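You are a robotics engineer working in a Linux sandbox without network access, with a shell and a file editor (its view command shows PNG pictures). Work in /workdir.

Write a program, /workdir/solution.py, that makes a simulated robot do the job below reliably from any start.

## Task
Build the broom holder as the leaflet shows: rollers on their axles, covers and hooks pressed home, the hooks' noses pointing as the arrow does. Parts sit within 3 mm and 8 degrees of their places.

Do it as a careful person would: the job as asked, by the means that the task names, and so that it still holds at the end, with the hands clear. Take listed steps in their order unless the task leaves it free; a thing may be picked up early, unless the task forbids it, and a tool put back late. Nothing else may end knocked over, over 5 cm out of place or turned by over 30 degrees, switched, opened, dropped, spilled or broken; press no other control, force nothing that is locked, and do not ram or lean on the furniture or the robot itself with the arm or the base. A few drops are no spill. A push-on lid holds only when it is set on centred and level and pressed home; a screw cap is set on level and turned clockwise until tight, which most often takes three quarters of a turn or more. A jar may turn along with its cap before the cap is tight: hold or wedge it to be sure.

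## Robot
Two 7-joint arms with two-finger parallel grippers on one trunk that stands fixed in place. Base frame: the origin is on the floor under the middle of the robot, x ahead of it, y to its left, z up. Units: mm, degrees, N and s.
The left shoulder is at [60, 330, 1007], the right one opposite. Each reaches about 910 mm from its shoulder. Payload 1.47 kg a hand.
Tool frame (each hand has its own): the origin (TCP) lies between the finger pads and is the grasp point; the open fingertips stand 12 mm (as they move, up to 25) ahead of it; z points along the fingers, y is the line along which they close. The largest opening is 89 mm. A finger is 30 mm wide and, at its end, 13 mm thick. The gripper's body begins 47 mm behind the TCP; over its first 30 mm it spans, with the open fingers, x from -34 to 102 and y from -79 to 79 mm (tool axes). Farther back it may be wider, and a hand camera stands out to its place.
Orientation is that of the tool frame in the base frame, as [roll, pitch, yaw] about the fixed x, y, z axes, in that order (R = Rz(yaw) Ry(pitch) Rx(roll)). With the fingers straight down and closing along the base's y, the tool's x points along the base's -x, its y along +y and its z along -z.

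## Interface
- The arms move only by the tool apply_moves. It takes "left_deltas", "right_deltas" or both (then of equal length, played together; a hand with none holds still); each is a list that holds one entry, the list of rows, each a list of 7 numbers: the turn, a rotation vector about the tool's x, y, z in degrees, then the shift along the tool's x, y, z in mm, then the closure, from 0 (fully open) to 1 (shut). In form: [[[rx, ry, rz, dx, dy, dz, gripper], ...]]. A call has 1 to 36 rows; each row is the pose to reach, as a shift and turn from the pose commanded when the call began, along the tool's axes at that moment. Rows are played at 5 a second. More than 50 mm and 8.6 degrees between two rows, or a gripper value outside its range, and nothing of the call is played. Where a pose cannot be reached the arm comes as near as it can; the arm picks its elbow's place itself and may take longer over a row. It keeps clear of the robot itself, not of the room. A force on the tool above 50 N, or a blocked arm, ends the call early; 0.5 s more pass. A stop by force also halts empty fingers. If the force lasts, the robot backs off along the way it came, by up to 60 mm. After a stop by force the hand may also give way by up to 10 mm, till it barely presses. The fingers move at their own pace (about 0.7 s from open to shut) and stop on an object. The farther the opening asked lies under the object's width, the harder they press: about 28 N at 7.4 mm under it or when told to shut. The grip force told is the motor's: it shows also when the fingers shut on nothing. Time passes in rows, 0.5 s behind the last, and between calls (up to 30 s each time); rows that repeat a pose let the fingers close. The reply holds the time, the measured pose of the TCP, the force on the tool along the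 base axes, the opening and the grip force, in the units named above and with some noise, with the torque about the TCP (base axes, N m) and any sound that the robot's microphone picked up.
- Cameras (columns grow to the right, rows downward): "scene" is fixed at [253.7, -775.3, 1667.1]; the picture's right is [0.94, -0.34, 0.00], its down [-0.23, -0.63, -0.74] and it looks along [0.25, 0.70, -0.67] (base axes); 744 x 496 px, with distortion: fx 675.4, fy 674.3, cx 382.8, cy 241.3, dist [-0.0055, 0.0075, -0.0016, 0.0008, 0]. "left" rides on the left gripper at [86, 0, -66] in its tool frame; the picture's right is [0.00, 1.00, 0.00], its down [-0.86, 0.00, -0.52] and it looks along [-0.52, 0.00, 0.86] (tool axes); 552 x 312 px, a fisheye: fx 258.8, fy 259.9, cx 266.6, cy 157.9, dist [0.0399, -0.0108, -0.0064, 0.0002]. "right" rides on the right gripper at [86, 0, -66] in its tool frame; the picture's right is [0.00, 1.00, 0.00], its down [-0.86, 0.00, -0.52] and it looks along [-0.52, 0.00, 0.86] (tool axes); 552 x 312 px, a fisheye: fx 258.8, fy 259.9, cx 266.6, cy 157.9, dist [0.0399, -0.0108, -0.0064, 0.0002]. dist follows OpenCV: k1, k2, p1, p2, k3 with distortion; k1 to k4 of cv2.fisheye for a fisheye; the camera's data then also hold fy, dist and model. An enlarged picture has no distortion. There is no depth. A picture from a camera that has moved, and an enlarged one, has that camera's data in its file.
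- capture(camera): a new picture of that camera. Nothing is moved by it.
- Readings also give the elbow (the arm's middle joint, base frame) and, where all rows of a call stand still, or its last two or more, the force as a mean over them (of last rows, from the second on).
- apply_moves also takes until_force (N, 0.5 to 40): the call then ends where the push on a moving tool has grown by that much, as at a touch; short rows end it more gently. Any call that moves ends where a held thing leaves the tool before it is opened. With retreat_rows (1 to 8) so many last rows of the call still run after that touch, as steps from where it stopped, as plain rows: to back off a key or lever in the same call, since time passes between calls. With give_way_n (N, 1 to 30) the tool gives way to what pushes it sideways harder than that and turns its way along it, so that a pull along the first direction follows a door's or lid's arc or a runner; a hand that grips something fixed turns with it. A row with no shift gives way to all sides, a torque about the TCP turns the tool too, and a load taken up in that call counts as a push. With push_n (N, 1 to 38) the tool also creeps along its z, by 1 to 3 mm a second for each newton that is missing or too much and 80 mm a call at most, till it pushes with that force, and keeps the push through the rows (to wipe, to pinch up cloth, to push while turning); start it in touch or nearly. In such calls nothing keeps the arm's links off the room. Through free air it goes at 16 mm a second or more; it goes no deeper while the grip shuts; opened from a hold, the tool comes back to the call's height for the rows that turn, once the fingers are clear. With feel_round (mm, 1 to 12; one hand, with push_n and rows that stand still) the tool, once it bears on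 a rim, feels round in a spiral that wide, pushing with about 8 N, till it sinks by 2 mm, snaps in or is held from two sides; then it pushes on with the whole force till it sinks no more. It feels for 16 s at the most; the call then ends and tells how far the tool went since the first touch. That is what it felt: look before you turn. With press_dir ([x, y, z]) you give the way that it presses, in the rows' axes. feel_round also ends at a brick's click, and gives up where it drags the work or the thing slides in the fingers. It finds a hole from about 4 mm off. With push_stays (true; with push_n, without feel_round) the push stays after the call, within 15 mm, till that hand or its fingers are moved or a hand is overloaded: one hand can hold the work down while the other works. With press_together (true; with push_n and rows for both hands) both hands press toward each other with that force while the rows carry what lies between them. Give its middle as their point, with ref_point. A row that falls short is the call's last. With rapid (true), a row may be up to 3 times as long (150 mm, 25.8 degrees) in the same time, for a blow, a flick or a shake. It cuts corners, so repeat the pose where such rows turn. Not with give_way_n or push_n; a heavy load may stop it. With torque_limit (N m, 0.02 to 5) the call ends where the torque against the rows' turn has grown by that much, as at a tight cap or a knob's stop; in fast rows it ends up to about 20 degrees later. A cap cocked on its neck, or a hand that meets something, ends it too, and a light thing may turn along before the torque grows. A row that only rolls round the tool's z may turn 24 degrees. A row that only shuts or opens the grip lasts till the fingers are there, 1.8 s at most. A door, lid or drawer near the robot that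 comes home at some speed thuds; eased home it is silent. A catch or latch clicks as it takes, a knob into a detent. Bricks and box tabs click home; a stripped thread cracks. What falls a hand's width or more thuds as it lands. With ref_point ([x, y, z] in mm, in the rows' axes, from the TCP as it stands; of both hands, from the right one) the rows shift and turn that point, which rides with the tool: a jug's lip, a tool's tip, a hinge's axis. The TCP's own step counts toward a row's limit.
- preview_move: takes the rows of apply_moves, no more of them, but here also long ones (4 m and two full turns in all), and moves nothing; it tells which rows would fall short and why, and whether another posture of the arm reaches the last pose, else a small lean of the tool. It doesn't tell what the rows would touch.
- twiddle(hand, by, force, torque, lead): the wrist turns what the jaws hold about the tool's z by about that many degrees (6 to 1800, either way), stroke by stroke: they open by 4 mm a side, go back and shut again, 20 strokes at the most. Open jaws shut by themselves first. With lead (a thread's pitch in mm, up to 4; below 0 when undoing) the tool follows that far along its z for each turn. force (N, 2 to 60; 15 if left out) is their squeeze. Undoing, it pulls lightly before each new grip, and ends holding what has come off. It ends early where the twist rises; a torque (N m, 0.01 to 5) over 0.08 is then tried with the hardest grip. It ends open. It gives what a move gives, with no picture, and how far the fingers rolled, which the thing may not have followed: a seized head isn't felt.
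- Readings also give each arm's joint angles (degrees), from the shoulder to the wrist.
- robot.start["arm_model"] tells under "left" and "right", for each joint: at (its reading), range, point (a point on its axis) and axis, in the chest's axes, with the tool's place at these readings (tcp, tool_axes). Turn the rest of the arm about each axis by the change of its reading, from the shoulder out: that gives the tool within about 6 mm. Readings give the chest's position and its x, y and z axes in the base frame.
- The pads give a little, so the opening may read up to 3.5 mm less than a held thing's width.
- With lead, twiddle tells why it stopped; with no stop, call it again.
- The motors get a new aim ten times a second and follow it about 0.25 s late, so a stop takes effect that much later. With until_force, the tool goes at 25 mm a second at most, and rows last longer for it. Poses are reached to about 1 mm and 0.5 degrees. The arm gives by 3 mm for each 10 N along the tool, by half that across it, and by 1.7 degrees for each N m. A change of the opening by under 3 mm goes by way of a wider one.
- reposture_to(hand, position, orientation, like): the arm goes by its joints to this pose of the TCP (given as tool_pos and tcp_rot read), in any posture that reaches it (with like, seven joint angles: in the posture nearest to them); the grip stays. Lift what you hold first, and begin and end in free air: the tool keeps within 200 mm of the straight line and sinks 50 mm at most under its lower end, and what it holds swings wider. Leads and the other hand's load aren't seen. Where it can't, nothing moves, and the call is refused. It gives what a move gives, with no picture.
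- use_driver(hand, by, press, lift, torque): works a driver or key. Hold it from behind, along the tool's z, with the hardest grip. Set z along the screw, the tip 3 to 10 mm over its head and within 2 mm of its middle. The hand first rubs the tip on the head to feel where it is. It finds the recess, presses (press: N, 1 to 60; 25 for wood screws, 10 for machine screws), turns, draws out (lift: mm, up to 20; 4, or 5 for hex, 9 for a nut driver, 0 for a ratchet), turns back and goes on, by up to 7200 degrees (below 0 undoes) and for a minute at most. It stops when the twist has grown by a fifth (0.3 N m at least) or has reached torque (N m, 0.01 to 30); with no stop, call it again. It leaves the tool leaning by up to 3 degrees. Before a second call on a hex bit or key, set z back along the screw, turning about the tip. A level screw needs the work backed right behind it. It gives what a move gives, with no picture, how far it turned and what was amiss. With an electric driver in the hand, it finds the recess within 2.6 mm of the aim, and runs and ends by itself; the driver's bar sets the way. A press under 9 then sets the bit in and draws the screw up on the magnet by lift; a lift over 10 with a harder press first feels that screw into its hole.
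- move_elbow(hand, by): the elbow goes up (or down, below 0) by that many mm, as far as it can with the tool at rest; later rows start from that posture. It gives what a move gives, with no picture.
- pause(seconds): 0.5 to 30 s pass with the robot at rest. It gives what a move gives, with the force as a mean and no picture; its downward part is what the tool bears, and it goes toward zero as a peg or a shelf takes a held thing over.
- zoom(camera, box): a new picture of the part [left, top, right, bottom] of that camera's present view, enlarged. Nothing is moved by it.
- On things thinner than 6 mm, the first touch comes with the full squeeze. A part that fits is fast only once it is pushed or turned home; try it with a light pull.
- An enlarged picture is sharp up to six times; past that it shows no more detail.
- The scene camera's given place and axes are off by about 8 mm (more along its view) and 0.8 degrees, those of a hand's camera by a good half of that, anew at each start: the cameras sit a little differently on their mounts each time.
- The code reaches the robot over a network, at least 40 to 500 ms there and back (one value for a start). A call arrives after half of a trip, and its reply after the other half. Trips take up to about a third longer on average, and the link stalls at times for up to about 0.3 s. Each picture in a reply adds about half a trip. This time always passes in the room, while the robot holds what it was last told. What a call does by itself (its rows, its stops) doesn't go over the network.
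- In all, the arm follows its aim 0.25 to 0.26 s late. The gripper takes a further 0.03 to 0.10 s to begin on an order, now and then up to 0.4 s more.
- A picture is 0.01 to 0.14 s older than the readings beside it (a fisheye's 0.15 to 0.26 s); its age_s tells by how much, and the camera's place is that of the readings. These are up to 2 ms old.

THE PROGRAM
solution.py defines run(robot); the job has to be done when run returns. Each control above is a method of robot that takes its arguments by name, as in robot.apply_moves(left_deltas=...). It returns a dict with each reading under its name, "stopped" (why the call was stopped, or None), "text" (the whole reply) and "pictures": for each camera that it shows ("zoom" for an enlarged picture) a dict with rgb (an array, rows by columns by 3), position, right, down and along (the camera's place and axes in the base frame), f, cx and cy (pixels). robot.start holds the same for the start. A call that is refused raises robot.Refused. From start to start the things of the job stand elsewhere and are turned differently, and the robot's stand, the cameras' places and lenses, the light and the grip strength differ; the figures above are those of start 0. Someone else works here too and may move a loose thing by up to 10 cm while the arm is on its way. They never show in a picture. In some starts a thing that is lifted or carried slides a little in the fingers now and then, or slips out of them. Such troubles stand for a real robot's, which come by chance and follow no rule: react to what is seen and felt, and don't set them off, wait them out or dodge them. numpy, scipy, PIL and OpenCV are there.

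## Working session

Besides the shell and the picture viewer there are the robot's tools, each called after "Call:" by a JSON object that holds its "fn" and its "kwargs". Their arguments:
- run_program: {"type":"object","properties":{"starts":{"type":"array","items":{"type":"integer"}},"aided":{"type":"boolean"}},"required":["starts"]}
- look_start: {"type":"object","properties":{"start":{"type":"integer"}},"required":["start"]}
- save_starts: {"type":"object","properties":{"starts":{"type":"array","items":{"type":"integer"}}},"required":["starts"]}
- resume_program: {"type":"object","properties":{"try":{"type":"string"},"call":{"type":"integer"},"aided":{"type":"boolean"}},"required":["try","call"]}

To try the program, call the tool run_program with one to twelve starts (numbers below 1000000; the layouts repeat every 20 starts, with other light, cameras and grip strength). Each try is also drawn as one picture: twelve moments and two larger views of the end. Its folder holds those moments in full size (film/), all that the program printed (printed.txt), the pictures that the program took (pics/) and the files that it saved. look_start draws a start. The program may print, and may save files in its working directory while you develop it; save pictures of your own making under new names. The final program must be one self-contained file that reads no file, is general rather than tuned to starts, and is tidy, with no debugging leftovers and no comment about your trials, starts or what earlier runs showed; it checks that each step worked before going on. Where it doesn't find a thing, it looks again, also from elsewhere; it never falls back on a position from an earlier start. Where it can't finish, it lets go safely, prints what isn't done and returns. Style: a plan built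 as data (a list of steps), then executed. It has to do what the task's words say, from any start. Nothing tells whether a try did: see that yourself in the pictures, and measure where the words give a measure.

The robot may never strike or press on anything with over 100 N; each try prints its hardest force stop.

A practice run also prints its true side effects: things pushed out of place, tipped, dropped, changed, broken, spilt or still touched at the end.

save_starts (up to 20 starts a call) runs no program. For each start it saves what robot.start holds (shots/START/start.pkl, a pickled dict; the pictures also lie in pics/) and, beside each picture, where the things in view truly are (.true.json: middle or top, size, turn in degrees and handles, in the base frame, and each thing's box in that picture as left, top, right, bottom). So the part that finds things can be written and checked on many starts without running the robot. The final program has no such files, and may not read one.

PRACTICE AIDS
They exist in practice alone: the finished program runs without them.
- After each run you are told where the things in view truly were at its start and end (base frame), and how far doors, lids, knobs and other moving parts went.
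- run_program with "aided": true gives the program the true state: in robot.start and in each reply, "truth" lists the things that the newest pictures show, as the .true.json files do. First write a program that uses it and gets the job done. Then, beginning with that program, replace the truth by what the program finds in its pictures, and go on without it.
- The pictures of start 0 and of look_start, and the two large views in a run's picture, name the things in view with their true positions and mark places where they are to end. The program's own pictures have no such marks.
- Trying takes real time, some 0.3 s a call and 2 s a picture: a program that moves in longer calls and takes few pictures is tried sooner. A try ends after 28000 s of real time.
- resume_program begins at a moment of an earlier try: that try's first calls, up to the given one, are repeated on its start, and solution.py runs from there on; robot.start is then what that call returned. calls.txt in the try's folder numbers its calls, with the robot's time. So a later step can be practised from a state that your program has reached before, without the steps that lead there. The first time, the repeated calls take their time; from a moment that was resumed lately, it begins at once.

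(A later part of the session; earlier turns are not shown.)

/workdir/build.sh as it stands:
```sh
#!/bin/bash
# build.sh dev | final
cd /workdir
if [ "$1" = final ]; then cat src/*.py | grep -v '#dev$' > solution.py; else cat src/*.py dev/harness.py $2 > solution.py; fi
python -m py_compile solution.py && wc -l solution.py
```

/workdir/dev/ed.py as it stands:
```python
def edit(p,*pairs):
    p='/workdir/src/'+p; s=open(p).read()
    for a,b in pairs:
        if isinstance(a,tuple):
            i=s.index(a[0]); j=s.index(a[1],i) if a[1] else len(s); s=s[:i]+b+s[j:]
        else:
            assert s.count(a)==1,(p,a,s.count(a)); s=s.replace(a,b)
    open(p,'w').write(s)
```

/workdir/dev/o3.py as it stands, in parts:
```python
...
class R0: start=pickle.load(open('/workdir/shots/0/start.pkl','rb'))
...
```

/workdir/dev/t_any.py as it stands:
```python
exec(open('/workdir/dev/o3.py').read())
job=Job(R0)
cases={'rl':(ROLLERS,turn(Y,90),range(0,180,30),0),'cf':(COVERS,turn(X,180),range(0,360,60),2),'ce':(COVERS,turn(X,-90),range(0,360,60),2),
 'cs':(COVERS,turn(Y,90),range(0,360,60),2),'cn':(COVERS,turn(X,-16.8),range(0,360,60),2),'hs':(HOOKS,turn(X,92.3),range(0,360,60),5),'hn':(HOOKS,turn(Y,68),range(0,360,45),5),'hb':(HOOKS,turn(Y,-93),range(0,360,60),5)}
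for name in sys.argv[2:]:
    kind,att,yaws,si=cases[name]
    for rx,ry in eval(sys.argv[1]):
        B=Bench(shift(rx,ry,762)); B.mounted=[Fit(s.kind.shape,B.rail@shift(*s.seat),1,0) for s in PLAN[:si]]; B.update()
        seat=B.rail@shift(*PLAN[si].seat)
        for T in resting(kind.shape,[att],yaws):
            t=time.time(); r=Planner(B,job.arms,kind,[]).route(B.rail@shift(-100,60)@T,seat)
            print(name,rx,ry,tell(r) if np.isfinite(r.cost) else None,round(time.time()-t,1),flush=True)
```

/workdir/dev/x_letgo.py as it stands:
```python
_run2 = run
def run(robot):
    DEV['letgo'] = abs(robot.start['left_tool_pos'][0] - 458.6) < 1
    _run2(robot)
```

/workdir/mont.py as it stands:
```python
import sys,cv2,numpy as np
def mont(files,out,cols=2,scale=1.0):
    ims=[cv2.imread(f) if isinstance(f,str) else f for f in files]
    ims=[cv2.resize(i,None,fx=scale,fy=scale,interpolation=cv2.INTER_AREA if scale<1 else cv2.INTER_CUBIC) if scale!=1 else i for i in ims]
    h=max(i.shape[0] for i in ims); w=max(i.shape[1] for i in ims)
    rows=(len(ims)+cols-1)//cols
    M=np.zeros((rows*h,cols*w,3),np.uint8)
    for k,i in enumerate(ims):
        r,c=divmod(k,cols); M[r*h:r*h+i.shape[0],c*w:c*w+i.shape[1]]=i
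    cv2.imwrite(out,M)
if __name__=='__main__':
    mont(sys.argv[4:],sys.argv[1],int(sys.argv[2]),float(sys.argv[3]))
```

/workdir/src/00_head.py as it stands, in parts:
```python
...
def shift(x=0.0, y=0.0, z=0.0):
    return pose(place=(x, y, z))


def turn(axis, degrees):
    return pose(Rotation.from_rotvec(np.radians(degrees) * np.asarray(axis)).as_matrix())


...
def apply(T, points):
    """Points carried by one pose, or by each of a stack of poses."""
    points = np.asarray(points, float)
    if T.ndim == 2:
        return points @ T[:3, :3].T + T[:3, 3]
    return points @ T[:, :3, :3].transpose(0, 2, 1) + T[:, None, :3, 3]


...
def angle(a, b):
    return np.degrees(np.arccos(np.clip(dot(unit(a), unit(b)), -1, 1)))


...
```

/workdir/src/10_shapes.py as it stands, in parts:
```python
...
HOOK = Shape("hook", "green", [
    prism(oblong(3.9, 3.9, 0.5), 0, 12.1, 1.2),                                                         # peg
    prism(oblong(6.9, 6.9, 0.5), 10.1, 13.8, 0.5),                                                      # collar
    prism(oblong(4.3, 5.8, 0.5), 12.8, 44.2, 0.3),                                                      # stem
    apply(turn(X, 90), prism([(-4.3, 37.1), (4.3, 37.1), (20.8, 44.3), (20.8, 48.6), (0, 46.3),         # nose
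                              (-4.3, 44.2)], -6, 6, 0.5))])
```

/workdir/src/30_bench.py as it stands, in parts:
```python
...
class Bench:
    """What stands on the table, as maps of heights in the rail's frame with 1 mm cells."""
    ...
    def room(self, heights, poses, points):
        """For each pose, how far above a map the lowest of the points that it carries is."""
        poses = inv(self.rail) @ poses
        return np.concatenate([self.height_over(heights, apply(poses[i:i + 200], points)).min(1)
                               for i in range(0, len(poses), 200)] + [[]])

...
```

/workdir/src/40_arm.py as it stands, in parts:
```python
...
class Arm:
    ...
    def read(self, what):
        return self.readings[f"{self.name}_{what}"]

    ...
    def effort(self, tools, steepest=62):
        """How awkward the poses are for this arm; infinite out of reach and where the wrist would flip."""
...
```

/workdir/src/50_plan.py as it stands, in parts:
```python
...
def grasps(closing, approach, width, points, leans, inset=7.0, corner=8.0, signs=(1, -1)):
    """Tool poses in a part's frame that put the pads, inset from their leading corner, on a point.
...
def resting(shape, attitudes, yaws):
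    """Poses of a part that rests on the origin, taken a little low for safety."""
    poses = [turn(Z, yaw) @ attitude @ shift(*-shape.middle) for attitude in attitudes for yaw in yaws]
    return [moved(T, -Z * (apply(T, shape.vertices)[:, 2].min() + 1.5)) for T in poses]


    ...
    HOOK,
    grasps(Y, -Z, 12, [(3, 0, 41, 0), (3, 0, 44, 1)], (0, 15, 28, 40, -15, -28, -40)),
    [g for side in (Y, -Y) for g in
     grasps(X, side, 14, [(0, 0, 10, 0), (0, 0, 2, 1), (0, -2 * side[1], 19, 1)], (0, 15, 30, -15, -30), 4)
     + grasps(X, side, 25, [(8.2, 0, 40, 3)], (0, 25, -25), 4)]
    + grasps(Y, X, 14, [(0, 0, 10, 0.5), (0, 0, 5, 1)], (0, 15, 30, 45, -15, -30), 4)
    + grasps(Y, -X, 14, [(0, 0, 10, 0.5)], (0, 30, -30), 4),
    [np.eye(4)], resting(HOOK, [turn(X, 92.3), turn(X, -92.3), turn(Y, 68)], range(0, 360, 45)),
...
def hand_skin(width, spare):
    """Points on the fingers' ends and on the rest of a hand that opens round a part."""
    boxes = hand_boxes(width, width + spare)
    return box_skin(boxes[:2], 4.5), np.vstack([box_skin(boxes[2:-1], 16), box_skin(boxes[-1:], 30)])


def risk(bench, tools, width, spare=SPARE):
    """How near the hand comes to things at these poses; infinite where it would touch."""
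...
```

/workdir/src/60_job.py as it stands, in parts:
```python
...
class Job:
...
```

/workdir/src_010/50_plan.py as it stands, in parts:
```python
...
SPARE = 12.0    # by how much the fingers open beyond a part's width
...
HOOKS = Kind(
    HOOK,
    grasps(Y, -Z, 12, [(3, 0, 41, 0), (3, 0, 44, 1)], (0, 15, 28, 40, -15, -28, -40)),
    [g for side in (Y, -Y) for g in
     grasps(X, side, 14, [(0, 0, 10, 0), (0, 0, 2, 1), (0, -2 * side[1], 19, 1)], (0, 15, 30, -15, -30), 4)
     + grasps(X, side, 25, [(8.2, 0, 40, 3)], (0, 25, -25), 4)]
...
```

```bash
cd /workdir; cat src/15_hand.py src/30_bench.py; cat dev/o3.py
```

```text
# ---------------------------------------------------------------- the hand's shape

FULL_OPENING = 89.0
BODY = np.array([[(-34, -53, -150), (34, 53, -45)],         # housing
                 [(-57, -18, -119), (-34, 18, -79)],        # box on its back
                 [(72, -16, -100), (102, 16, -63)],         # camera
                 [(34, -16, -125), (111, 16, -76)],         # the camera's bracket
                 [(-45, -52, -300), (45, 52, -150)]], float)


def fingertips(opening):
    """How far the fingertips stand ahead of the TCP; they swing forward as they close."""
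    return np.sqrt(54.7 ** 2 - (opening / 2 - 9.5) ** 2) - 29.7


def hand_boxes(width, opening):
    """The hand as boxes in the tool's frame, fingers first, these anywhere from width to opening apart."""
    tip, back, inner, outer = fingertips(width), fingertips(opening), width / 2, opening / 2
    side = np.array([[(-15, inner, back - 38), (15, outer + 13, tip)],
                     [(-16, inner + 2, back - 62), (16, outer + 22, tip - 38)],
                     [(-10, inner + 10, back - 95), (10, outer + 44, tip - 58)]])
    other = np.sort(side * [1, -1, 1], axis=1)
    return np.concatenate([side[:1], other[:1], side[1:], other[1:], BODY])


def box_skin(boxes, pitch):
    points = []
    for low, high in boxes:
        cells = grid(*[np.linspace(a, b, int(np.ceil((b - a) / pitch)) + 1) for a, b in zip(low, high)])
        points.append(cells[np.any((cells == low) | (cells == high), axis=1)])
    return np.vstack(points)


def box_distance(boxes, points):
    beyond = np.abs(points[..., None, :] - boxes.mean(1)) - (boxes[:, 1] - boxes[:, 0]) / 2
    return np.linalg.norm(np.maximum(beyond, 0), axis=-1).min(-1)


def boxes_hide(boxes, eye, points):
    """Whether the straight lines from eye to the points pass through a box."""
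    way = (points - eye)[..., None, None, :]
    crossings = (boxes - eye) / np.where(np.abs(way) < 1e-9, 1e-9, way)
    enter, leave = crossings.min(-2).max(-1), crossings.max(-2).min(-1)
    return np.any((enter < leave) & (enter > 0.15) & (enter < 1), axis=-1)


# ---------------------------------------------------------------- the bench

TABLE = -12.0
KIT = [  # x range, y range and top of each box, in the rail's frame
    (-155, 65, -370, 370, 0),                                                           # board
    (-53, 53, -88, 88, 6), (-25, 25, -153, 153, 6),                                     # frame round the rail
    (-39, 25, 195, 255, 14), (-39, 25, 280, 340, 14), (-30, -3, -345, -195, 14),        # wooden stands
    (-40, 40, -140, 140, 8),                                                            # rail
    *[(-34, -18, y - 8, y + 8, 20) for y in (124, 0, -124)],                            # sockets
    *[(x - 5, x + 5, y - 5, y + 5, 32) for x in (22, -6) for y in (33, -99)],           # tubes
    *[(5, 11, y - 3, y + 3, 30) for y in (53.5, -78.5)],                                # axles
    *[(-18, 34, y - 7, y + 6, 32) for y in (94, -38)],                                  # walls
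    (86, 104, 268, 412, 6), (142, 390, 60, 420, 55), (72, 390, 432, 700, 130)]          # post and baskets
SEARCHED = np.array([(-200, -500, TABLE + 2), (122, 500, 44)])


def carve(views, colour, rail, region, pitch, known):
    """The cells of a region (rail's frame) that show a colour in the pictures, apart from known parts."""
    cells = grid(*[np.arange(a, b, pitch) for a, b in zip(*region)])
    shown, bare = np.zeros((2, len(cells)), np.int8)
    for view in views:
        mask = np.float32(view.map(colour) > LEVELS[colour])
        explained = np.zeros_like(mask)
        for fit in known:
            grow = 2 * int(1.5 * view.scale(fit.pose[:3, 3]) + 1) + 1
            for piece in fit.shape.pieces:
                hull = cv2.convexHull(view.project(apply(fit.pose, piece)).astype(np.int32))
                cv2.polylines(cv2.fillConvexPoly(explained, hull, 1), [hull], True, 1, grow)
        alive = np.flatnonzero(bare < 2)
        pixels = view.project(apply(rail, cells[alive]))
        clear = view.clear(pixels)
        shown[alive] += clear & (sample(mask * (1 - explained), pixels) > 0.3)
        bare[alive] += clear & (sample(cv2.dilate(mask, np.ones((3, 3))), pixels) < 0.3)
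    return cells[(shown >= 2) & (3 * bare <= shown - 1)]


class Bench:
    """What stands on the table, as maps of heights in the rail's frame with 1 mm cells."""
    CORNER, SIZE = np.array([-350, -750]), (750, 1500)

    def __init__(self, rail):
        self.rail, self.mounted = rail, []
        self.loose = {colour: np.zeros((0, 3)) for colour in LEVELS}
        self.kit = np.full(self.SIZE, TABLE, np.float32)
        for *sides, top in KIT:
            x0, x1, y0, y1 = np.round(sides - np.repeat(self.CORNER, 2)).astype(int)
            self.kit[x0:x1 + 1, y0:y1 + 1] = np.maximum(self.kit[x0:x1 + 1, y0:y1 + 1], top)
        self.floor = cv2.erode(np.minimum(self.kit, 0), np.ones((9, 9)))
        x, y = np.indices(self.SIZE) + self.CORNER[:, None, None]
        self.leaflet = np.float32(np.where(y < 40, np.clip(2 * (x - 92), TABLE, 280), TABLE))
        self.update()

    def update(self):
        def stamped(image, things):
            image, points = image.copy(), np.vstack([np.zeros((0, 3)), *things])
            np.maximum.at(image, tuple(np.round(points[:, :2] - self.CORNER).astype(int).T), points[:, 2])
            return image

        def grown(image, radius):
            return cv2.dilate(image, cv2.getStructuringElement(cv2.MORPH_ELLIPSE, (2 * radius + 1,) * 2))

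        built = stamped(self.kit, [apply(inv(self.rail) @ fit.pose, fit.shape.skin) for fit in self.mounted])
        self.built = cv2.morphologyEx(built, cv2.MORPH_CLOSE, np.ones((3, 3)))
        heights = stamped(self.built, [points + Z for points in self.loose.values()])
        self.tight = grown(heights, 2)
        self.easy = np.maximum(grown(heights, 5), self.leaflet)
        self.wide = np.maximum(grown(heights, 11), self.leaflet)

    def height_over(self, heights, points):
        """How high points of the rail's frame are above a map."""
        cells = np.clip(points[..., :2] - self.CORNER + 0.5, 0, np.array(self.SIZE) - 1).astype(int)
        return points[..., 2] - heights[cells[..., 0], cells[..., 1]]

    def hides(self, eye, points):
        """Whether the kit or a mounted part stands between an eye and the points."""
        eye, points = apply(inv(self.rail), eye), apply(inv(self.rail), points)
        rays = points[..., None, :] + unit(eye - points)[..., None, :] * np.arange(1, 60, 2.0)[:, None]
        return np.any(self.height_over(self.built, rays) < -1.5, axis=-1)

    def room(self, heights, poses, points):
        """For each pose, how far above a map the lowest of the points that it carries is."""
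        poses = inv(self.rail) @ poses
        return np.concatenate([self.height_over(heights, apply(poses[i:i + 200], points)).min(1)
                               for i in range(0, len(poses), 200)] + [[]])

    def note_loose(self, views, region, pitch, known=()):
        """Renews what is known of the loose things in a region."""
        for colour, old in self.loose.items():
            cells = carve(views, colour, self.rail, region, pitch, self.mounted + list(known))
            cells = cells[self.height_over(self.kit, cells) > 1]
            outside = np.any((old[:, :2] < region[0, :2]) | (old[:, :2] > region[1, :2]), axis=1)
            self.loose[colour] = np.vstack([old[outside], cells])
        self.update()

    def spots(self, colour):
        """The middles (rail's frame) of the loose things of a colour, and how broad they are."""
        points = self.loose[colour]
        cells = tuple(np.round(points[:, :2] - self.CORNER).astype(int).T)
        plan = np.zeros(self.SIZE, np.uint8)
        plan[cells] = 1
        plan = cv2.dilate(plan, np.ones((5, 5)))
        _, labels, stats, _ = cv2.connectedComponentsWithStats(plan)
        breadth = 2 * cv2.distanceTransform(plan, cv2.DIST_L2, 5)[cells]
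        return [(points[labels[cells] == i].mean(0), breadth[labels[cells] == i].max())
                for i, area in enumerate(stats[:, 4]) if i and area > 150]

    def note_part(self, fit):
        """Counts a part among the loose things."""
        colour = fit.shape.colour
        self.loose[colour] = np.vstack([self.loose[colour], apply(inv(self.rail) @ fit.pose, fit.shape.skin)])
        self.update()

    def note_mounted(self, fit):
        """Counts a part as built in, and no longer among the loose things."""
        loose = self.loose[fit.shape.colour]
        self.loose[fit.shape.colour] = loose[fit.shape.distance(apply(inv(fit.pose) @ self.rail, loose)) > 8]
        self.mounted.append(fit)
        self.update()

    def free_places(self):
        """Places on the board in front of the rail with as little as may be near them."""
        poses = np.array([self.rail @ shift(-100, y) for y in range(-300, 301, 20)])
        free = [self.room(self.tight, poses, grid(np.arange(-40, 41, 4.0), np.arange(-r, r + 1, 4.0), [0])) > -1
                for r in (56, 44, 32)]
        chosen = []
        for i in np.argsort(np.abs(np.linspace(-0.3, 0.3, len(poses))) - np.sum(free, 0)):
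            if (free[2][i] or not chosen) and all(abs(i - j) > 3 for j in chosen):
                chosen.append(i)
        return poses[chosen[:5]]
exec(open('/workdir/dev/o2.py').read())
SH={'roller':ROLLER,'cover':COVER,'hook':HOOK}; KD={'roller':ROLLERS,'cover':COVERS,'hook':HOOKS}
class R0: start=pickle.load(open('/workdir/shots/0/start.pkl','rb'))
H=open('/workdir/dev/harness.py').read(); exec(H[H.index('def tell'):H.index('def keep')])
def kept(path,raw=True):
    d=pickle.load(open(path,'rb')); run=os.path.dirname(path)
    calls=[int(l.split()[0]) for l in open(run+'/calls.txt') if 'zoom' in l]; pics=sorted(glob.glob(run+'/pics/*zoom.png'),key=lambda f:int(os.path.basename(f).split('_')[0])); M=dict(zip(calls,pics))
    V=[]
    for v in d['views']:
        j=json.load(open(M[v['call']][:-3]+'json')); a=FakeArm('x'); a.mount=v['mount']
        w=View(dict(rgb=cv2.imread(M[v['call']])[...,::-1].copy(),f=v['f'],cx=j['cx'] if raw else v['centre'][0],cy=j['cy'] if raw else v['centre'][1]),a,v['hands']); V.append(w)
    B=Bench(d['rail']); B.loose=d['loose']; B.mounted=[Fit(SH[n],p,1,0) for n,p in d['mounted']]; B.update()
    f=Fit(SH[d['shape']],d['pose'],1,0); T=[t for t in d['truth'] if t['name'].split()[-1]==d['shape']]
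    t=min(T,key=lambda t:np.linalg.norm(middle_of(f)-t['centre'])) if T else None
    return f,V,B,t,d
def run_views(run, limit=999):
    run='/workdir/runs/'+run
    calls=[int(l.split()[0]) for l in open(run+'/calls.txt') if 'zoom' in l]; pics=sorted(glob.glob(run+'/pics/*zoom.png'),key=lambda f:int(os.path.basename(f).split('_')[0]))
    hand={}; marks={}; last=0
    for l in open(run+'/log.txt'):
        w=l.split()
        if w and w[0].isdigit(): last=int(w[0]); hand[last]=w[3]
        elif w[:1]==['#']: marks.setdefault(w[1],[]).append(last)
    arms={h:FakeArm(h) for h in 'lr'}; out=[]
    for c,f in list(zip(calls,pics))[:limit]:
        h=hand[max(k for k in hand if k<c)]; j=json.load(open(f[:-3]+'json'))
        tool=pose(np.c_[j['right'],j['down'],j['along']],j['position'])@inv(CAMERA_MOUNT); u,_,vt=np.linalg.svd(tool[:3,:3]); tool[:3,:3]=u@vt
        v=View(dict(rgb=cv2.imread(f)[...,::-1].copy(),f=j['f'],cx=j['cx'],cy=j['cy']),arms[h],[(tool,hand_boxes(89,89))]); v.call=c; v.file=f; out.append(v)
    return out,arms,marks
```

```bash
cd /workdir; cat src/20_rail.py src/25_parts.py
```

```text
# ---------------------------------------------------------------- pictures

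CAMERA_MOUNT = shift(86, 0, -66) @ turn(Y, -31.1) @ turn(Z, 90)


class View:
    """An enlarged picture of a hand camera; hands are the poses and boxes of its own hand and the other."""

    def __init__(self, picture, arm, hands):
        self.rgb, self.f = picture["rgb"], picture["f"]
        self.centre = np.array([picture["cx"], picture["cy"]])
        self.arm, self.hands, self.tool, self.maps = arm, hands, hands[0][0], {}

    @property
    def pose(self):
        return self.tool @ self.arm.mount

    def project(self, points, camera=None):
        camera = self.pose if camera is None else camera
        p = (np.asarray(points) - camera[:3, 3]) @ camera[:3, :3]
        return p[..., :2] / np.maximum(p[..., 2:], 1) * self.f + self.centre

    def ray(self, pixels):
        p = (np.asarray(pixels, float) - self.centre) / self.f
        return unit(np.concatenate([p, np.ones_like(p[..., :1])], -1) @ self.pose[:3, :3].T)

    def on_level(self, pixels, height):
        ray, eye = self.ray(pixels), self.pose[:3, 3]
        return eye + ray * (height - eye[2]) / np.minimum(ray[..., 2:], -0.05)

    def scale(self, point):
        """Pixels for each mm at that point."""
        camera = self.pose
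        return self.f / max((point - camera[:3, 3]) @ camera[:3, 2], 1)

    def holds(self, pixels, border=2):
        size = np.array(self.rgb.shape[1::-1])
        return np.all((pixels > border) & (pixels < size - 1 - border), -1)

    def hides(self, points):
        """Whether a hand is in the way."""
        eye = self.pose[:3, 3]
        return np.any([boxes_hide(boxes, apply(inv(T), eye), apply(inv(T), points)) for T, boxes in self.hands], 0)

    def clear(self, pixels):
        """Whether these pixels are in the picture and look past the hands."""
        if "clear" not in self.maps:
            rays = self.ray(grid(*[np.arange(0, max(self.rgb.shape) + 8, 8.0)] * 2)[:, ::-1])
            free = ~self.hides(self.pose[:3, 3] + 400 * rays)
            self.maps["clear"] = cv2.erode(np.float32(free).reshape(int(len(free) ** 0.5), -1), np.ones((3, 3)))
        return self.holds(pixels) & (sample(self.maps["clear"], pixels / 8) > 0.5)

    def map(self, name):
        if name not in self.maps:
            r, g, b = cv2.split(cv2.GaussianBlur(self.rgb.astype(np.float32), (0, 0), 0.6))
            self.maps[name] = MAPS[name](r, g, b)
            if name == "orange":    # bridges the glare on a roller's ribs
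                kernel = cv2.getStructuringElement(cv2.MORPH_ELLIPSE, (2 * int(self.f / 120) + 1,) * 2)
                self.maps[name] = cv2.morphologyEx(self.maps[name], cv2.MORPH_CLOSE, kernel)
        return self.maps[name]


def slopes(r, g, b):
    grey = (r + g + b) / 24
    return cv2.merge([cv2.Sobel(grey, cv2.CV_32F, 1, 0), cv2.Sobel(grey, cv2.CV_32F, 0, 1)])


MAPS = {
    "slopes": slopes,
    "colours": lambda r, g, b: cv2.merge([r, g, b]),
    "wood": lambda r, g, b: np.clip((r - b) / (r + b + 10) / 0.12 - 0.4, 0, 1) * (r > 0.97 * g),
    "grey": lambda r, g, b: np.clip(2 - np.ptp([r, g, b], axis=0) / (g + 10) / 0.2, 0, 1),
    "green": lambda r, g, b: (2 * g - r - b) / (g + 8),
    "orange": lambda r, g, b: 2.6 * (r - g) / (r + 35),
}
LEVELS = {"green": 0.6, "orange": 0.8}


# ---------------------------------------------------------------- finding the rail

def ring_edges(radius, z):
    a = np.radians(np.arange(0, 360, 12))
    return np.c_[radius * np.cos(a), radius * np.sin(a), 0 * a + z, -np.sin(a), np.cos(a), 0 * a]


def polygon_edges(corners, z, count=8):
    corners = np.c_[corners, np.full(len(corners), z)]
    return np.array([np.r_[a + u * (b - a), unit(b - a)] for a, b in zip(corners, np.roll(corners, -1, 0))
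                     for u in np.linspace(0.15, 0.85, count)])


def square_edges(half, z):
    return polygon_edges(half * np.array([[1, 1], [-1, 1], [-1, -1], [1, -1]]), z)


# The rail's frame lies on the board under its middle, with x along the arrow.
# A mark is a point of the rail and the edges round it (places and directions).
Mark = namedtuple("Mark", "point edges")
TUBE_EDGES = np.vstack([ring_edges(5.7, 0), ring_edges(4.4, 0), ring_edges(3.2, -1.3)])
SQUARE_EDGES = np.vstack([square_edges(8.1, 0), square_edges(5.4, 0), square_edges(4.15, -1.3)])
MARKS = ([Mark(np.array([x, y, 32.0]), TUBE_EDGES) for y in (33, -99) for x in (22, -6)]
         + [Mark(np.array([-26.0, y, 19.8]), SQUARE_EDGES) for y in (124, 0, -124)]
         + [Mark(np.array([24.3, 0.2, 8.3]), polygon_edges([[8.3, 0], [-4.3, 9.2], [-4.3, -9.2]], 0, 20))])
Sighting = namedtuple("Sighting", "view point pixel score")
RAIL_SLACK, MOUNT_SLACK = (30, 30, 30, 0.1, 0.1, 10), (4, 4, 4, 0.4, 0.4, 0.4)


def match_strip(views, height, yaws):
    """How well a grey strip of the rail's size amid wood is seen at a height, and its pose."""
    xs, ys = np.arange(300, 1000, 2.0), np.arange(-600, 600, 2.0)
    points = grid(xs, ys, [height + 12])
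    sums, count = np.zeros((2, len(points)), np.float32), np.full(len(points), 1e-3, np.float32)
    for view in views:
        pixels = view.project(points)
        seen = view.clear(pixels)
        sums += [sample(view.map(name), pixels) * seen for name in ("wood", "grey")]
        count += seen
    wood, grey = (sums / count).reshape(2, len(xs), len(ys))
    cells = grid(*[np.arange(-160, 161, 2.0)] * 2, [0])
    best = (-1, None, None)
    for yaw in yaws:
        beyond = (np.abs(apply(turn(Z, -yaw), cells)[:, :2]) - [40, 140]).max(1).reshape(161, 161)
        inside, rim = np.float32(beyond < -2), np.float32((beyond > 2) & (beyond < 16))
        match = (cv2.filter2D(grey * (1 - wood), -1, inside / inside.sum(), borderType=cv2.BORDER_CONSTANT)
                 * cv2.filter2D(wood, -1, rim / rim.sum(), borderType=cv2.BORDER_CONSTANT))
        i, j = np.unravel_index(match.argmax(), match.shape)
        if match[i, j] > best[0]:
            best = (match[i, j], yaw, shift(xs[i], ys[j], height) @ turn(Z, yaw))
    return best


def rough_rail(views, near_height):
    """How well the rail is seen in wide pictures, and roughly where."""
    yaw = match_strip(views, near_height, range(-90, 90, 3))[1]
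    heights = near_height + np.arange(-90, 91, 10)
    matches = np.array([match_strip(views, height, [yaw])[0] for height in heights])
    height = np.average(heights, weights=np.maximum(matches - matches.max() + 0.1, 0))
    return match_strip(views, height, yaw + np.arange(-3, 4))[::2]


def mark_scores(view, rail, mark, offsets):
    """How well the picture's edges follow a mark's, for each offset in pixels."""
    points = apply(rail, mark.point + mark.edges[:, :3])
    pixels = view.project(points)
    along = unit(view.project(points + 0.1 * mark.edges[:, 3:] @ rail[:3, :3].T) - pixels).astype(np.float32)
    g = sample(view.map("slopes"), pixels + offsets[:, None])
    across = np.abs(g[..., 0] * along[:, 1] - g[..., 1] * along[:, 0])
    lengthwise = np.abs(g[..., 0] * along[:, 0] + g[..., 1] * along[:, 1])
    return (np.sqrt(across + 1) - np.sqrt(lengthwise + 1)).mean(1)


def sight_marks(view, rail, reach, marks=MARKS):
    """Finds the marks up to reach mm from where they are expected: first as one pattern, then each."""
    marks = [m for m in marks if view.holds(view.project(apply(rail, m.point + m.edges[:, :3]))).all()]
    if not marks:
        return []
    pixels = view.project(apply(rail, [m.point for m in marks]))
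    scale = view.scale(apply(rail, np.mean([m.point for m in marks], 0)))
    span = int(reach * scale) + 2
    steps = np.arange(-span, span + 1.0)
    offsets = grid(steps, steps)
    maps = [cv2.dilate(np.minimum(mark_scores(view, rail, m, offsets), 1.5).reshape(len(steps), -1)
                       .astype(np.float32), np.ones((3, 3))) for m in marks]
    arms = pixels - pixels.mean(0)
    best = (-np.inf, None)
    for grow, spin in grid(*[np.linspace(-1, 1, 2 * (span // 4) + 3) * reach / 250] * 2):
        spread = grow * arms + spin * arms[:, ::-1] * [-1, 1]
        total = sum(sample(m, (offsets + d + span)[:, ::-1]) for m, d in zip(maps, spread))
        if total.max() > best[0]:
            best = (total.max(), offsets[total.argmax()] + spread)
    found = []
    for mark, pixel, offset in zip(marks, pixels, best[1]):
        for width, count in ((max(3, scale), 13), (0.5, 11)):
            near = offset + grid(*[np.linspace(-width, width, count)] * 2)
            scores = mark_scores(view, rail, mark, near)
            offset = near[scores.argmax()]
        if scores.max() > 1.2:
            found.append(Sighting(view, mark.point, pixel + offset, scores.max()))
    return found


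def fit_rail(sightings, rail, mount, rail_slack, mount_slack):
    """The rail's pose and the camera's mount that explain the sightings, and their misses in mm."""
    tools = np.array([s.view.tool for s in sightings])
    points = np.array([s.point for s in sightings])
    seen = np.array([(s.pixel - s.view.centre) / s.view.f for s in sightings])

    def misses(x):
        cameras = tools @ mount @ nudge(x[6:])
        p = np.einsum("nji,nj->ni", cameras[:, :3, :3], apply(rail @ nudge(x), points) - cameras[:, :3, 3])
        return (p[:, :2] / p[:, 2:] - seen) * 250

    def residuals(x, soft):
        miss = misses(x) / 0.25
        weight = (1 + np.sum(miss ** 2, 1, keepdims=True) / soft ** 2) ** -0.4
        return np.r_[(miss * weight).ravel(), x / np.r_[rail_slack, mount_slack]]

    x = np.zeros(12)
    for soft in (20, 2):
        x = least_squares(residuals, x, args=(soft,), method="lm").x
    return rail @ nudge(x), mount @ nudge(x[6:]), np.linalg.norm(misses(x), axis=1)


# ---------------------------------------------------------------- finding parts

Fit = namedtuple("Fit", "shape pose support miss")


def soft_mask(view, colour, centre):
    """How surely each pixel shows a part of that colour, judged against the surroundings of centre."""
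    tint, scale = view.map(colour), view.scale(centre)
    around = sample(tint, view.project(centre) + scale * grid(*[np.arange(-40, 41, 2.0)] * 2))
    peak = np.percentile(around, 97)
    level = np.clip((peak + max(np.median(around), 0.2)) / 2, *{"green": (0.5, 0.75), "orange": (0.6, 1.05)}[colour])
    return np.clip((tint - level) / 0.3 + 0.5, 0, 1)


def contrast(shape, rotations, middles, views, masks, gap):
    """For each pose, how much more of the part's colour lies just inside its outline than outside."""
    total = np.zeros(middles.shape[:2])
    for view, mask in zip(views, masks):
        camera = view.pose
        entry = np.argmax((unit(middles[:, 0] - camera[:3, 3])[:, None] @ rotations)[:, 0] @ shape.DIRECTIONS.T, 1)
        ring = (shape.rings[entry] - shape.middle) @ rotations.transpose(0, 2, 1) + middles[:, :1]
        normals = shape.ring_normals[entry] @ rotations.transpose(0, 2, 1)
        pixels = view.project(middles)
        offsets = (pixels - pixels[:, :1])[:, :, None].astype(np.float32)
        inner, outer = (sample(mask, view.project(ring + side * gap * normals).astype(np.float32)[:, None] + offsets)
                        for side in (-1, 1))
        total += (inner - 0.8 * outer - 0.2).mean(2) * shape.ring_lengths[entry, None] ** 0.5
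    return total / len(views)


def guesses(shape, views, masks, centre, ground, spread):
    """The few most promising poses of a part that rests near centre."""
    blurred = [cv2.GaussianBlur(m, (0, 0), 1.5 * v.scale(centre)) for v, m in zip(views, masks)]
    rotations = shape.attitudes
    below = -((shape.vertices - shape.middle) @ rotations[:, 2].T).min(0)
    offsets = grid(*[np.arange(-spread, spread + 1, 5.0)] * 2, [0])
    middles = np.r_[centre[:2], ground] + offsets + below[:, None, None] * Z
    scores = contrast(shape, rotations, middles, views, blurred, 2.5)
    top = np.argsort(-scores.max(1))[:40]
    rotations, middles = rotations[top], middles[top, scores[top].argmax(1)]
    rng = np.random.default_rng(0)
    sharp = [cv2.GaussianBlur(m, (0, 0), 0.6 * v.scale(centre)) for v, m in zip(views, masks)]
    for k, size in enumerate(0.84 ** np.arange(14)):
        steps = rng.normal(size=(len(rotations), 30, 6)) * size * [2.5, 2.5, 4, 0.15, 0.15, 0.15]
        steps[:, 0] = 0
        trials = Rotation.from_rotvec(steps[..., 3:].reshape(-1, 3)).as_matrix() @ np.repeat(rotations, 30, 0)
        places = (middles[:, None] + steps[..., :3]).reshape(-1, 1, 3)
        scores = contrast(shape, trials, places, views, blurred if k < 6 else sharp, 2.5 if k < 6 else 1.2)
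        scores = scores.reshape(-1, 30)
        rank = np.argsort(-scores.max(1))[:max(12, 40 - 4 * k)]
        best = (scores.argmax(1) + 30 * np.arange(len(scores)))[rank]
        rotations, middles = trials[best], places[best, 0]
    poses = []
    for R, middle in zip(rotations, middles):
        T = pose(R, middle - R @ shape.middle)
        if all(apart(shape, T, other) > 5 for other in poses):
            poses.append(T)
    return poses[:3]


def apart(shape, A, B):
    """The farthest that a point of the part moves from pose A to pose B."""
    if shape.round:
        tilt = angle(A[:3, 2], B[:3, 2])
        return np.linalg.norm(apply(A, shape.middle) - apply(B, shape.middle)) + min(tilt, 180 - tilt) / 4
    return np.linalg.norm(apply(A, shape.vertices) - apply(B, shape.vertices), axis=1).max()


def find_edges(shape, T, view, bench, reach):
    """Outline points, their normals, the edge found along each normal, and its strength."""
    scale = view.scale(apply(T, shape.middle))
    points, normals = outline(shape.pieces, lambda p: view.project(apply(T, p)), 1.5 * scale)
    pixels = view.project(apply(T, points))
    keep = view.holds(pixels, 4) & ~view.hides(apply(T, points)) & ~bench.hides(view.pose[:3, 3], apply(T, points))
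    points, normals, pixels = points[keep], normals[keep], pixels[keep]
    pitch = max(0.5, 0.12 * scale)
    side, half = max(3, int(1.2 * scale / pitch)), max(3, int(reach * scale / pitch))
    at = np.arange(-half - side, half + side + 1) * pitch
    lines = pixels[:, None] + at[:, None] * normals[:, None]
    sums = np.cumsum(np.clip(sample(view.map(shape.colour), lines), 0.1, 1.3), 1)
    inner, outer = (sums[:, side:-side] - sums[:, :-2 * side]) / side, (sums[:, 2 * side:] - sums[:, side:-side]) / side
    colours = np.sqrt(sample(view.map("colours"), lines))
    sharp = np.linalg.norm(colours[:, side + 2:len(at) - side + 2] - colours[:, side - 2:-side - 2], axis=2)
    strength = np.clip(inner - outer, 0, 0.6) * np.clip((inner - 0.3) / 0.3, 0, 1) * np.sqrt(sharp)
    at = at[side:-side]
    ranked = strength * np.exp(-0.3 * (at / at[-1]) ** 2)
    weights = np.maximum(ranked - 0.8 * ranked.max(1, keepdims=True), 0) + 1e-9
    weights *= np.abs(np.arange(len(at)) - ranked.argmax(1)[:, None]) < 4
    offset = weights @ at / weights.sum(1)
    return points, normals, pixels + offset[:, None] * normals, np.minimum(strength.max(1) / 0.2, 1), offset / scale


def refine(shape, T, views, bench, slack=(30, 30, 30, 40, 40, 40), frame=None, reaches=(4, 3, 2, 1.2, 1.2)):
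    """Fits the part's outline to the pictures' edges; slack is how far it may stray along frame's axes."""
    frame = pose(place=apply(T, shape.middle)) if frame is None else frame
    local, x = inv(frame) @ T, np.zeros(6)
    for reach in reaches:
        found = [find_edges(shape, frame @ nudge(x) @ local, view, bench, reach) for view in views]
        cameras = [view.pose for view in views]
        scales = [view.scale(apply(T, shape.middle)) for view in views]
        strength = np.concatenate([f[3] for f in found])

        def misses(step):
            P = frame @ nudge(step) @ local
            return np.concatenate([np.sum((v.project(apply(P, f[0]), c) - f[2]) * f[1], 1) / s
                                   for v, c, s, f in zip(views, cameras, scales, found)])

        miss = misses(x)
        J = np.array([misses(x + 0.01 * d) - miss for d in np.eye(6)]).T / 0.01
        step, stiffness = np.zeros(6), np.diag(1 / np.square(slack))
        for _ in range(4):
            w = strength ** 2 / (1 + ((miss + J @ step) / (0.25 * reach)) ** 2) / 0.6 ** 2
            step = -np.linalg.solve(J.T * w @ J + stiffness, J.T @ (w * miss) + stiffness @ x)
        x = x + step
    miss = np.abs(misses(x))
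    if len(miss) < 20:
        return Fit(shape, T, 0.0, 9.9)
    return Fit(shape, frame @ nudge(x) @ local, np.mean(strength * np.exp(-(miss / 0.8) ** 2)),
               np.sum(strength * miss) / (strength.sum() + 1e-6))
```

```bash
cd /workdir; ./build.sh dev; cat dev/o2.py; cat > dev/t_hn.py <<'E'
exec(open('/workdir/dev/o3.py').read())
job=Job(R0)
B=Bench(shift(650,0,762))
kind=HOOKS
for T in resting(HOOK,[turn(Y,68)],[0,90,180]):
    place=B.rail@shift(-100,60)@T
    tools=place@kind.tools
    print('verts z',apply(place,HOOK.vertices)[:,2].min())
    for i,(tool,w) in enumerate(zip(tools,kind.widths)):
        f,b=hand_skin(w,SPARE)
        if angle(tool[:3,2],-Z)<60: print(i,w,round(angle(tool[:3,2],-Z)),[round(a.effort(tool[None])[0],1) for a in job.arms],round(B.room(B.tight,tool[None],f)[0],1),round(B.room(B.wide,tool[None],b)[0],1),risk(B,tool[None],w))
E
python dev/t_hn.py
```

```text
1647 solution.py
import os; os.environ['OMP_NUM_THREADS']='1'; os.environ['OPENBLAS_NUM_THREADS']='1'
import sys,glob,pickle,time,json; sys.path.insert(0,'/workdir')
from mont import mont
for _f in sorted(glob.glob('/workdir/src/*.py')): exec(compile(open(_f).read(),_f,'exec'))
np.set_printoptions(suppress=True,precision=2,linewidth=200)
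class FakeArm:
    def __init__(s,name): s.mount=CAMERA_MOUNT.copy(); s.name=name
def reading_pose(r,h): return pose(Rotation.from_euler('xyz',r[h+'_tcp_rot'],degrees=True).as_matrix(),r[h+'_tool_pos'])
def load(run):
    L=pickle.load(open((glob.glob(f'/workdir/runs/{run}/log.pkl') or glob.glob(f'/workdir/runs/{run}*/log.pkl'))[0],'rb'))
    arms={h:FakeArm(h) for h in ('left','right')}; V={}; truth=None
    for k,e in L:
        if k=='zoom' and e['cam']!='scene':
            r=e['reading']; v=View(e['pic'],arms[e['cam']],[(reading_pose(r,h),hand_boxes(r[h+'_grip_width'],r[h+'_grip_width'])) for h in sorted(arms,key=lambda h:h!=e['cam'])]); V[e['name']]=v
        if k=='truth': truth=e
    return V,arms,truth
def draw(view,fits,r=40,size=260,centre=None):
    c3=apply(fits[0].pose,fits[0].shape.middle) if centre is None else centre; c=view.project(c3); k=size/2/(r*view.scale(c3))
    M=np.array([[k,0,size/2-k*c[0]],[0,k,size/2-k*c[1]]]); im=cv2.warpAffine(view.rgb[...,::-1],M,(size,size))
    for f in fits:
        P,_=outline(f.shape.pieces,lambda p:view.project(apply(f.pose,p)),1.5*view.scale(c3))
        for q in view.project(apply(f.pose,P))@M[:,:2].T+M[:,2]: cv2.circle(im,tuple(int(a) for a in np.round(q*8)),6,(255,0,255),-1,cv2.LINE_AA,3)
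    return im
verts z 760.5
4 12.0 53 [np.float64(inf), np.float64(inf)] -4.9 -43.4 [inf]
5 12.0 40 [np.float64(inf), np.float64(inf)] -5.3 4.1 [inf]
6 12.0 28 [np.float64(inf), np.float64(inf)] -2.7 18.1 [inf]
11 12.0 53 [np.float64(inf), np.float64(inf)] -3.8 -48.3 [inf]
12 12.0 40 [np.float64(inf), np.float64(inf)] -4.1 5.2 [inf]
13 12.0 28 [np.float64(inf), np.float64(inf)] -1.6 19.2 [inf]
15 12.0 53 [np.float64(inf), np.float64(inf)] -4.9 -43.4 [inf]
16 12.0 40 [np.float64(inf), np.float64(inf)] -5.3 -6.6 [inf]
17 12.0 28 [np.float64(inf), np.float64(inf)] -2.7 9.1 [inf]
22 12.0 53 [np.float64(inf), np.float64(inf)] -3.8 -48.3 [inf]
23 12.0 40 [np.float64(inf), np.float64(inf)] -4.1 -5.4 [inf]
24 12.0 28 [np.float64(inf), np.float64(inf)] -1.6 17.2 [inf]
100 14.0 22 [np.float64(3.2), np.float64(1.8)] -3.9 30.9 [inf]
101 14.0 7 [np.float64(2.0), np.float64(1.5)] -0.8 36.8 [inf]
102 14.0 8 [np.float64(inf), np.float64(1.8)] 0.4 37.9 [inf]
103 14.0 23 [np.float64(inf), np.float64(3.7)] -1.0 33.6 [inf]
104 14.0 37 [np.float64(inf), np.float64(inf)] -4.6 25.2 [inf]
105 14.0 52 [np.float64(inf), np.float64(inf)] -3.0 -5.4 [inf]
106 14.0 22 [np.float64(3.2), np.float64(1.8)] -5.8 29.1 [inf]
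107 14.0 7 [np.float64(2.0), np.float64(1.5)] -2.7 34.9 [inf]
108 14.0 8 [np.float64(inf), np.float64(1.8)] -1.5 36.0 [inf]
109 14.0 23 [np.float64(inf), np.float64(3.5)] -2.9 31.7 [inf]
110 14.0 37 [np.float64(inf), np.float64(inf)] -6.4 23.3 [inf]
111 14.0 52 [np.float64(inf), np.float64(inf)] -4.8 -7.2 [inf]
112 14.0 22 [np.float64(1.5), np.float64(0.6)] -3.9 30.9 [inf]
113 14.0 37 [np.float64(inf), np.float64(inf)] -4.6 25.2 [inf]
114 14.0 52 [np.float64(inf), np.float64(inf)] -3.0 19.6 [inf]
116 14.0 7 [np.float64(0.0), np.float64(0.0)] -0.8 36.8 [inf]
117 14.0 8 [np.float64(0.0), np.float64(0.0)] 0.4 37.9 [inf]
118 14.0 22 [np.float64(1.5), np.float64(0.6)] -5.8 29.1 [inf]
119 14.0 37 [np.float64(inf), np.float64(inf)] -6.4 23.3 [inf]
120 14.0 52 [np.float64(inf), np.float64(inf)] -4.8 17.8 [inf]
122 14.0 7 [np.float64(0.0), np.float64(0.0)] -2.7 34.9 [inf]
123 14.0 8 [np.float64(0.0), np.float64(0.0)] -1.5 36.0 [inf]
verts z 760.5
4 12.0 53 [np.float64(3.0), np.float64(inf)] -4.9 13.9 [inf]
5 12.0 40 [np.float64(1.9), np.float64(inf)] -5.3 22.4 [inf]
6 12.0 28 [np.float64(0.9), np.float64(inf)] -2.7 30.3 [inf]
11 12.0 53 [np.float64(2.9), np.float64(inf)] -3.8 15.1 [inf]
12 12.0 40 [np.float64(1.8), np.float64(inf)] -4.1 23.5 [inf]
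13 12.0 28 [np.float64(0.9), np.float64(inf)] -1.6 31.5 [inf]
15 12.0 53 [np.float64(1.8), np.float64(inf)] -4.9 -21.5 [inf]
16 12.0 40 [np.float64(1.2), np.float64(inf)] -5.3 6.1 [inf]
17 12.0 28 [np.float64(0.8), np.float64(inf)] -2.7 30.3 [inf]
22 12.0 53 [np.float64(1.7), np.float64(inf)] -3.8 -20.4 [inf]
23 12.0 40 [np.float64(1.2), np.float64(inf)] -4.1 7.3 [inf]
24 12.0 28 [np.float64(0.8), np.float64(inf)] -1.6 31.5 [inf]
100 14.0 22 [np.float64(0.2), np.float64(1.0)] -3.9 30.9 [inf]
101 14.0 7 [np.float64(0.1), np.float64(1.0)] -0.8 36.8 [inf]
102 14.0 8 [np.float64(0.1), np.float64(1.3)] 0.4 37.9 [inf]
103 14.0 23 [np.float64(0.6), np.float64(2.7)] -1.0 33.6 [inf]
104 14.0 37 [np.float64(0.9), np.float64(1.7)] -4.6 13.3 [inf]
105 14.0 52 [np.float64(inf), np.float64(inf)] -3.0 -17.4 [inf]
106 14.0 22 [np.float64(0.2), np.float64(1.0)] -5.8 29.1 [inf]
107 14.0 7 [np.float64(0.1), np.float64(1.0)] -2.7 34.9 [inf]
108 14.0 8 [np.float64(0.1), np.float64(1.3)] -1.5 36.0 [inf]
109 14.0 23 [np.float64(0.6), np.float64(2.5)] -2.9 31.7 [inf]
110 14.0 37 [np.float64(1.0), np.float64(1.7)] -6.4 11.5 [inf]
111 14.0 52 [np.float64(inf), np.float64(inf)] -4.8 -19.2 [inf]
112 14.0 22 [np.float64(1.6), np.float64(0.4)] -3.9 30.9 [inf]
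113 14.0 37 [np.float64(2.6), np.float64(1.7)] -4.6 24.8 [inf]
114 14.0 52 [np.float64(inf), np.float64(inf)] -3.0 16.7 [inf]
116 14.0 7 [np.float64(1.1), np.float64(0.1)] -0.8 36.8 [inf]
117 14.0 8 [np.float64(0.8), np.float64(0.0)] 0.4 37.9 [inf]
118 14.0 22 [np.float64(1.6), np.float64(0.4)] -5.8 29.1 [inf]
119 14.0 37 [np.float64(2.6), np.float64(1.7)] -6.4 22.9 [inf]
120 14.0 52 [np.float64(inf), np.float64(inf)] -4.8 14.8 [inf]
122 14.0 7 [np.float64(1.1), np.float64(0.1)] -2.7 34.9 [inf]
123 14.0 8 [np.float64(0.8), np.float64(0.0)] -1.5 36.0 [inf]
verts z 760.5
4 12.0 53 [np.float64(inf), np.float64(inf)] -4.9 17.1 [inf]
5 12.0 40 [np.float64(inf), np.float64(inf)] -5.3 23.2 [inf]
6 12.0 28 [np.float64(inf), np.float64(1.3)] -2.7 30.3 [inf]
11 12.0 53 [np.float64(inf), np.float64(inf)] -3.8 18.3 [inf]
12 12.0 40 [np.float64(inf), np.float64(inf)] -4.1 24.3 [inf]
13 12.0 28 [np.float64(inf), np.float64(1.3)] -1.6 31.5 [inf]
15 12.0 53 [np.float64(inf), np.float64(inf)] -4.9 -9.5 [inf]
16 12.0 40 [np.float64(inf), np.float64(inf)] -5.3 18.1 [inf]
17 12.0 28 [np.float64(inf), np.float64(2.3)] -2.7 30.3 [inf]
22 12.0 53 [np.float64(inf), np.float64(inf)] -3.8 -8.4 [inf]
23 12.0 40 [np.float64(inf), np.float64(inf)] -4.1 19.3 [inf]
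24 12.0 28 [np.float64(inf), np.float64(2.3)] -1.6 31.5 [inf]
100 14.0 22 [np.float64(0.6), np.float64(inf)] -3.9 18.7 [inf]
101 14.0 7 [np.float64(0.0), np.float64(0.5)] -0.8 30.8 [inf]
102 14.0 8 [np.float64(0.0), np.float64(0.0)] 0.4 37.9 [inf]
103 14.0 23 [np.float64(1.4), np.float64(0.5)] -1.0 33.6 [inf]
104 14.0 37 [np.float64(inf), np.float64(inf)] -4.6 -9.6 [inf]
105 14.0 52 [np.float64(inf), np.float64(inf)] -3.0 -37.6 [inf]
106 14.0 22 [np.float64(0.7), np.float64(inf)] -5.8 16.8 [inf]
107 14.0 7 [np.float64(0.0), np.float64(0.6)] -2.7 28.9 [inf]
108 14.0 8 [np.float64(0.0), np.float64(0.0)] -1.5 34.5 [inf]
109 14.0 23 [np.float64(1.3), np.float64(0.5)] -2.9 31.7 [inf]
110 14.0 37 [np.float64(inf), np.float64(inf)] -6.4 -2.5 [inf]
111 14.0 52 [np.float64(inf), np.float64(inf)] -4.8 -39.4 [inf]
112 14.0 22 [np.float64(inf), np.float64(inf)] -3.9 21.8 [inf]
113 14.0 37 [np.float64(inf), np.float64(inf)] -4.6 7.9 [inf]
114 14.0 52 [np.float64(inf), np.float64(inf)] -3.0 -26.5 [inf]
116 14.0 7 [np.float64(inf), np.float64(2.3)] -0.8 30.8 [inf]
117 14.0 8 [np.float64(inf), np.float64(1.6)] 0.4 37.9 [inf]
118 14.0 22 [np.float64(inf), np.float64(inf)] -5.8 19.9 [inf]
119 14.0 37 [np.float64(inf), np.float64(inf)] -6.4 6.0 [inf]
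120 14.0 52 [np.float64(inf), np.float64(inf)] -4.8 -36.4 [inf]
122 14.0 7 [np.float64(inf), np.float64(2.4)] -2.7 28.9 [inf]
123 14.0 8 [np.float64(inf), np.float64(1.6)] -1.5 34.5 [inf]
```

```bash
cd /workdir; cat > /tmp/e.py <<'E'
exec(open('/workdir/dev/ed.py').read())
edit('50_plan.py',
("""    grasps(Y, -Z, 12, [(3, 0, 41, 0), (3, 0, 44, 1)], (0, 15, 28, 40, -15, -28, -40)),
""","""    grasps(Y, -Z, 12, [(3, 0, 41, 0), (3, 0, 44, 1)], (0, 15, 28, 40, -15, -28, -40))
    + grasps(Y, -Z, 12, [(0, 0, 42, 1.5)], (40, -40), 5, corner=5),
"""),
("""    + grasps(Y, X, 14, [(0, 0, 10, 0.5), (0, 0, 5, 1)], (0, 15, 30, 45, -15, -30), 4)
""","""    + grasps(Y, X, 14, [(0, 0, 10, 0.5), (-2.5, 0, 12, 1)], (0, 22, 45, -22, -45), 4, corner=0)
"""))
E
python /tmp/e.py; python dev/t_hn.py | awk '$NF!="[inf]"'; python dev/t_any.py "[(600,-60),(730,100)]" hn
```

```text
verts z 760.5
29 12.0 28 [np.float64(inf), np.float64(inf)] 3.6 24.4 [0.]
30 12.0 28 [np.float64(1.8), np.float64(inf)] 3.6 15.4 [0.]
105 14.0 0 [np.float64(inf), np.float64(1.6)] 1.4 39.4 [0.54]
110 14.0 0 [np.float64(inf), np.float64(1.6)] 4.5 42.5 [0.]
117 14.0 0 [np.float64(0.0), np.float64(0.0)] 1.4 39.4 [0.54]
122 14.0 0 [np.float64(0.0), np.float64(0.0)] 4.5 42.5 [0.]
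verts z 760.5
29 12.0 28 [np.float64(0.9), np.float64(inf)] 3.6 36.7 [0.]
30 12.0 28 [np.float64(0.8), np.float64(inf)] 3.6 36.7 [0.]
105 14.0 0 [np.float64(0.1), np.float64(1.1)] 1.4 39.4 [0.54]
110 14.0 0 [np.float64(0.1), np.float64(1.1)] 4.5 42.5 [0.]
117 14.0 0 [np.float64(0.9), np.float64(0.0)] 1.4 39.4 [0.54]
122 14.0 0 [np.float64(0.9), np.float64(0.0)] 4.5 42.5 [0.]
verts z 760.5
29 12.0 28 [np.float64(inf), np.float64(1.2)] 3.6 36.7 [0.]
30 12.0 28 [np.float64(inf), np.float64(2.2)] 3.6 36.7 [0.]
105 14.0 0 [np.float64(0.0), np.float64(0.0)] 1.4 39.4 [0.54]
110 14.0 0 [np.float64(0.0), np.float64(0.0)] 4.5 42.5 [0.]
117 14.0 0 [np.float64(inf), np.float64(1.7)] 1.4 39.4 [0.54]
122 14.0 0 [np.float64(inf), np.float64(1.7)] 4.5 42.5 [0.]
hn 600 -60 5.3 l:122 HAND r:18 seat lean 0/15 z 775 13.5
hn 600 -60 5.5 l:122 HAND r:18 seat lean 0/15 z 775 5.9
hn 600 -60 6.1 l:110 HAND r:18 seat lean 0/15 z 775 5.6
hn 600 -60 6.1 l:110 HAND r:18 seat lean 0/15 z 775 5.8
hn 600 -60 6.0 r:105 HAND l:5 seat lean 0/28 z 772 5.4
hn 600 -60 5.7 l:122 HAND r:18 seat lean 0/15 z 775 5.8
hn 600 -60 5.4 l:122 HAND r:18 seat lean 0/15 z 775 3.9
hn 600 -60 5.3 l:122 HAND r:18 seat lean 0/15 z 775 4.2
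hn 730 100 9.3 l:122  REST lean 0/0 z 764 3.5
hn 730 100 9.3 l:122  REST lean 0/0 z 764 3.3
hn 730 100 8.8 l:105 HAND r:5 seat lean 0/28 z 772 3.3
hn 730 100 8.7 l:105 HAND r:5 seat lean 0/28 z 772 3.4
hn 730 100 6.0 r:30  seat lean 28/40 z 772 2.9
hn 730 100 6.7 r:29  seat lean 28/40 z 772 2.7
hn 730 100 6.0 r:30  seat lean 28/40 z 772 3.0
hn 730 100 9.3 l:122  REST lean 0/0 z 764 3.1
['VmHWM:\t  248228 kB\n']
```

```bash
cd /workdir; ./build.sh dev dev/x_letgo.py
```

```text
1653 solution.py
```

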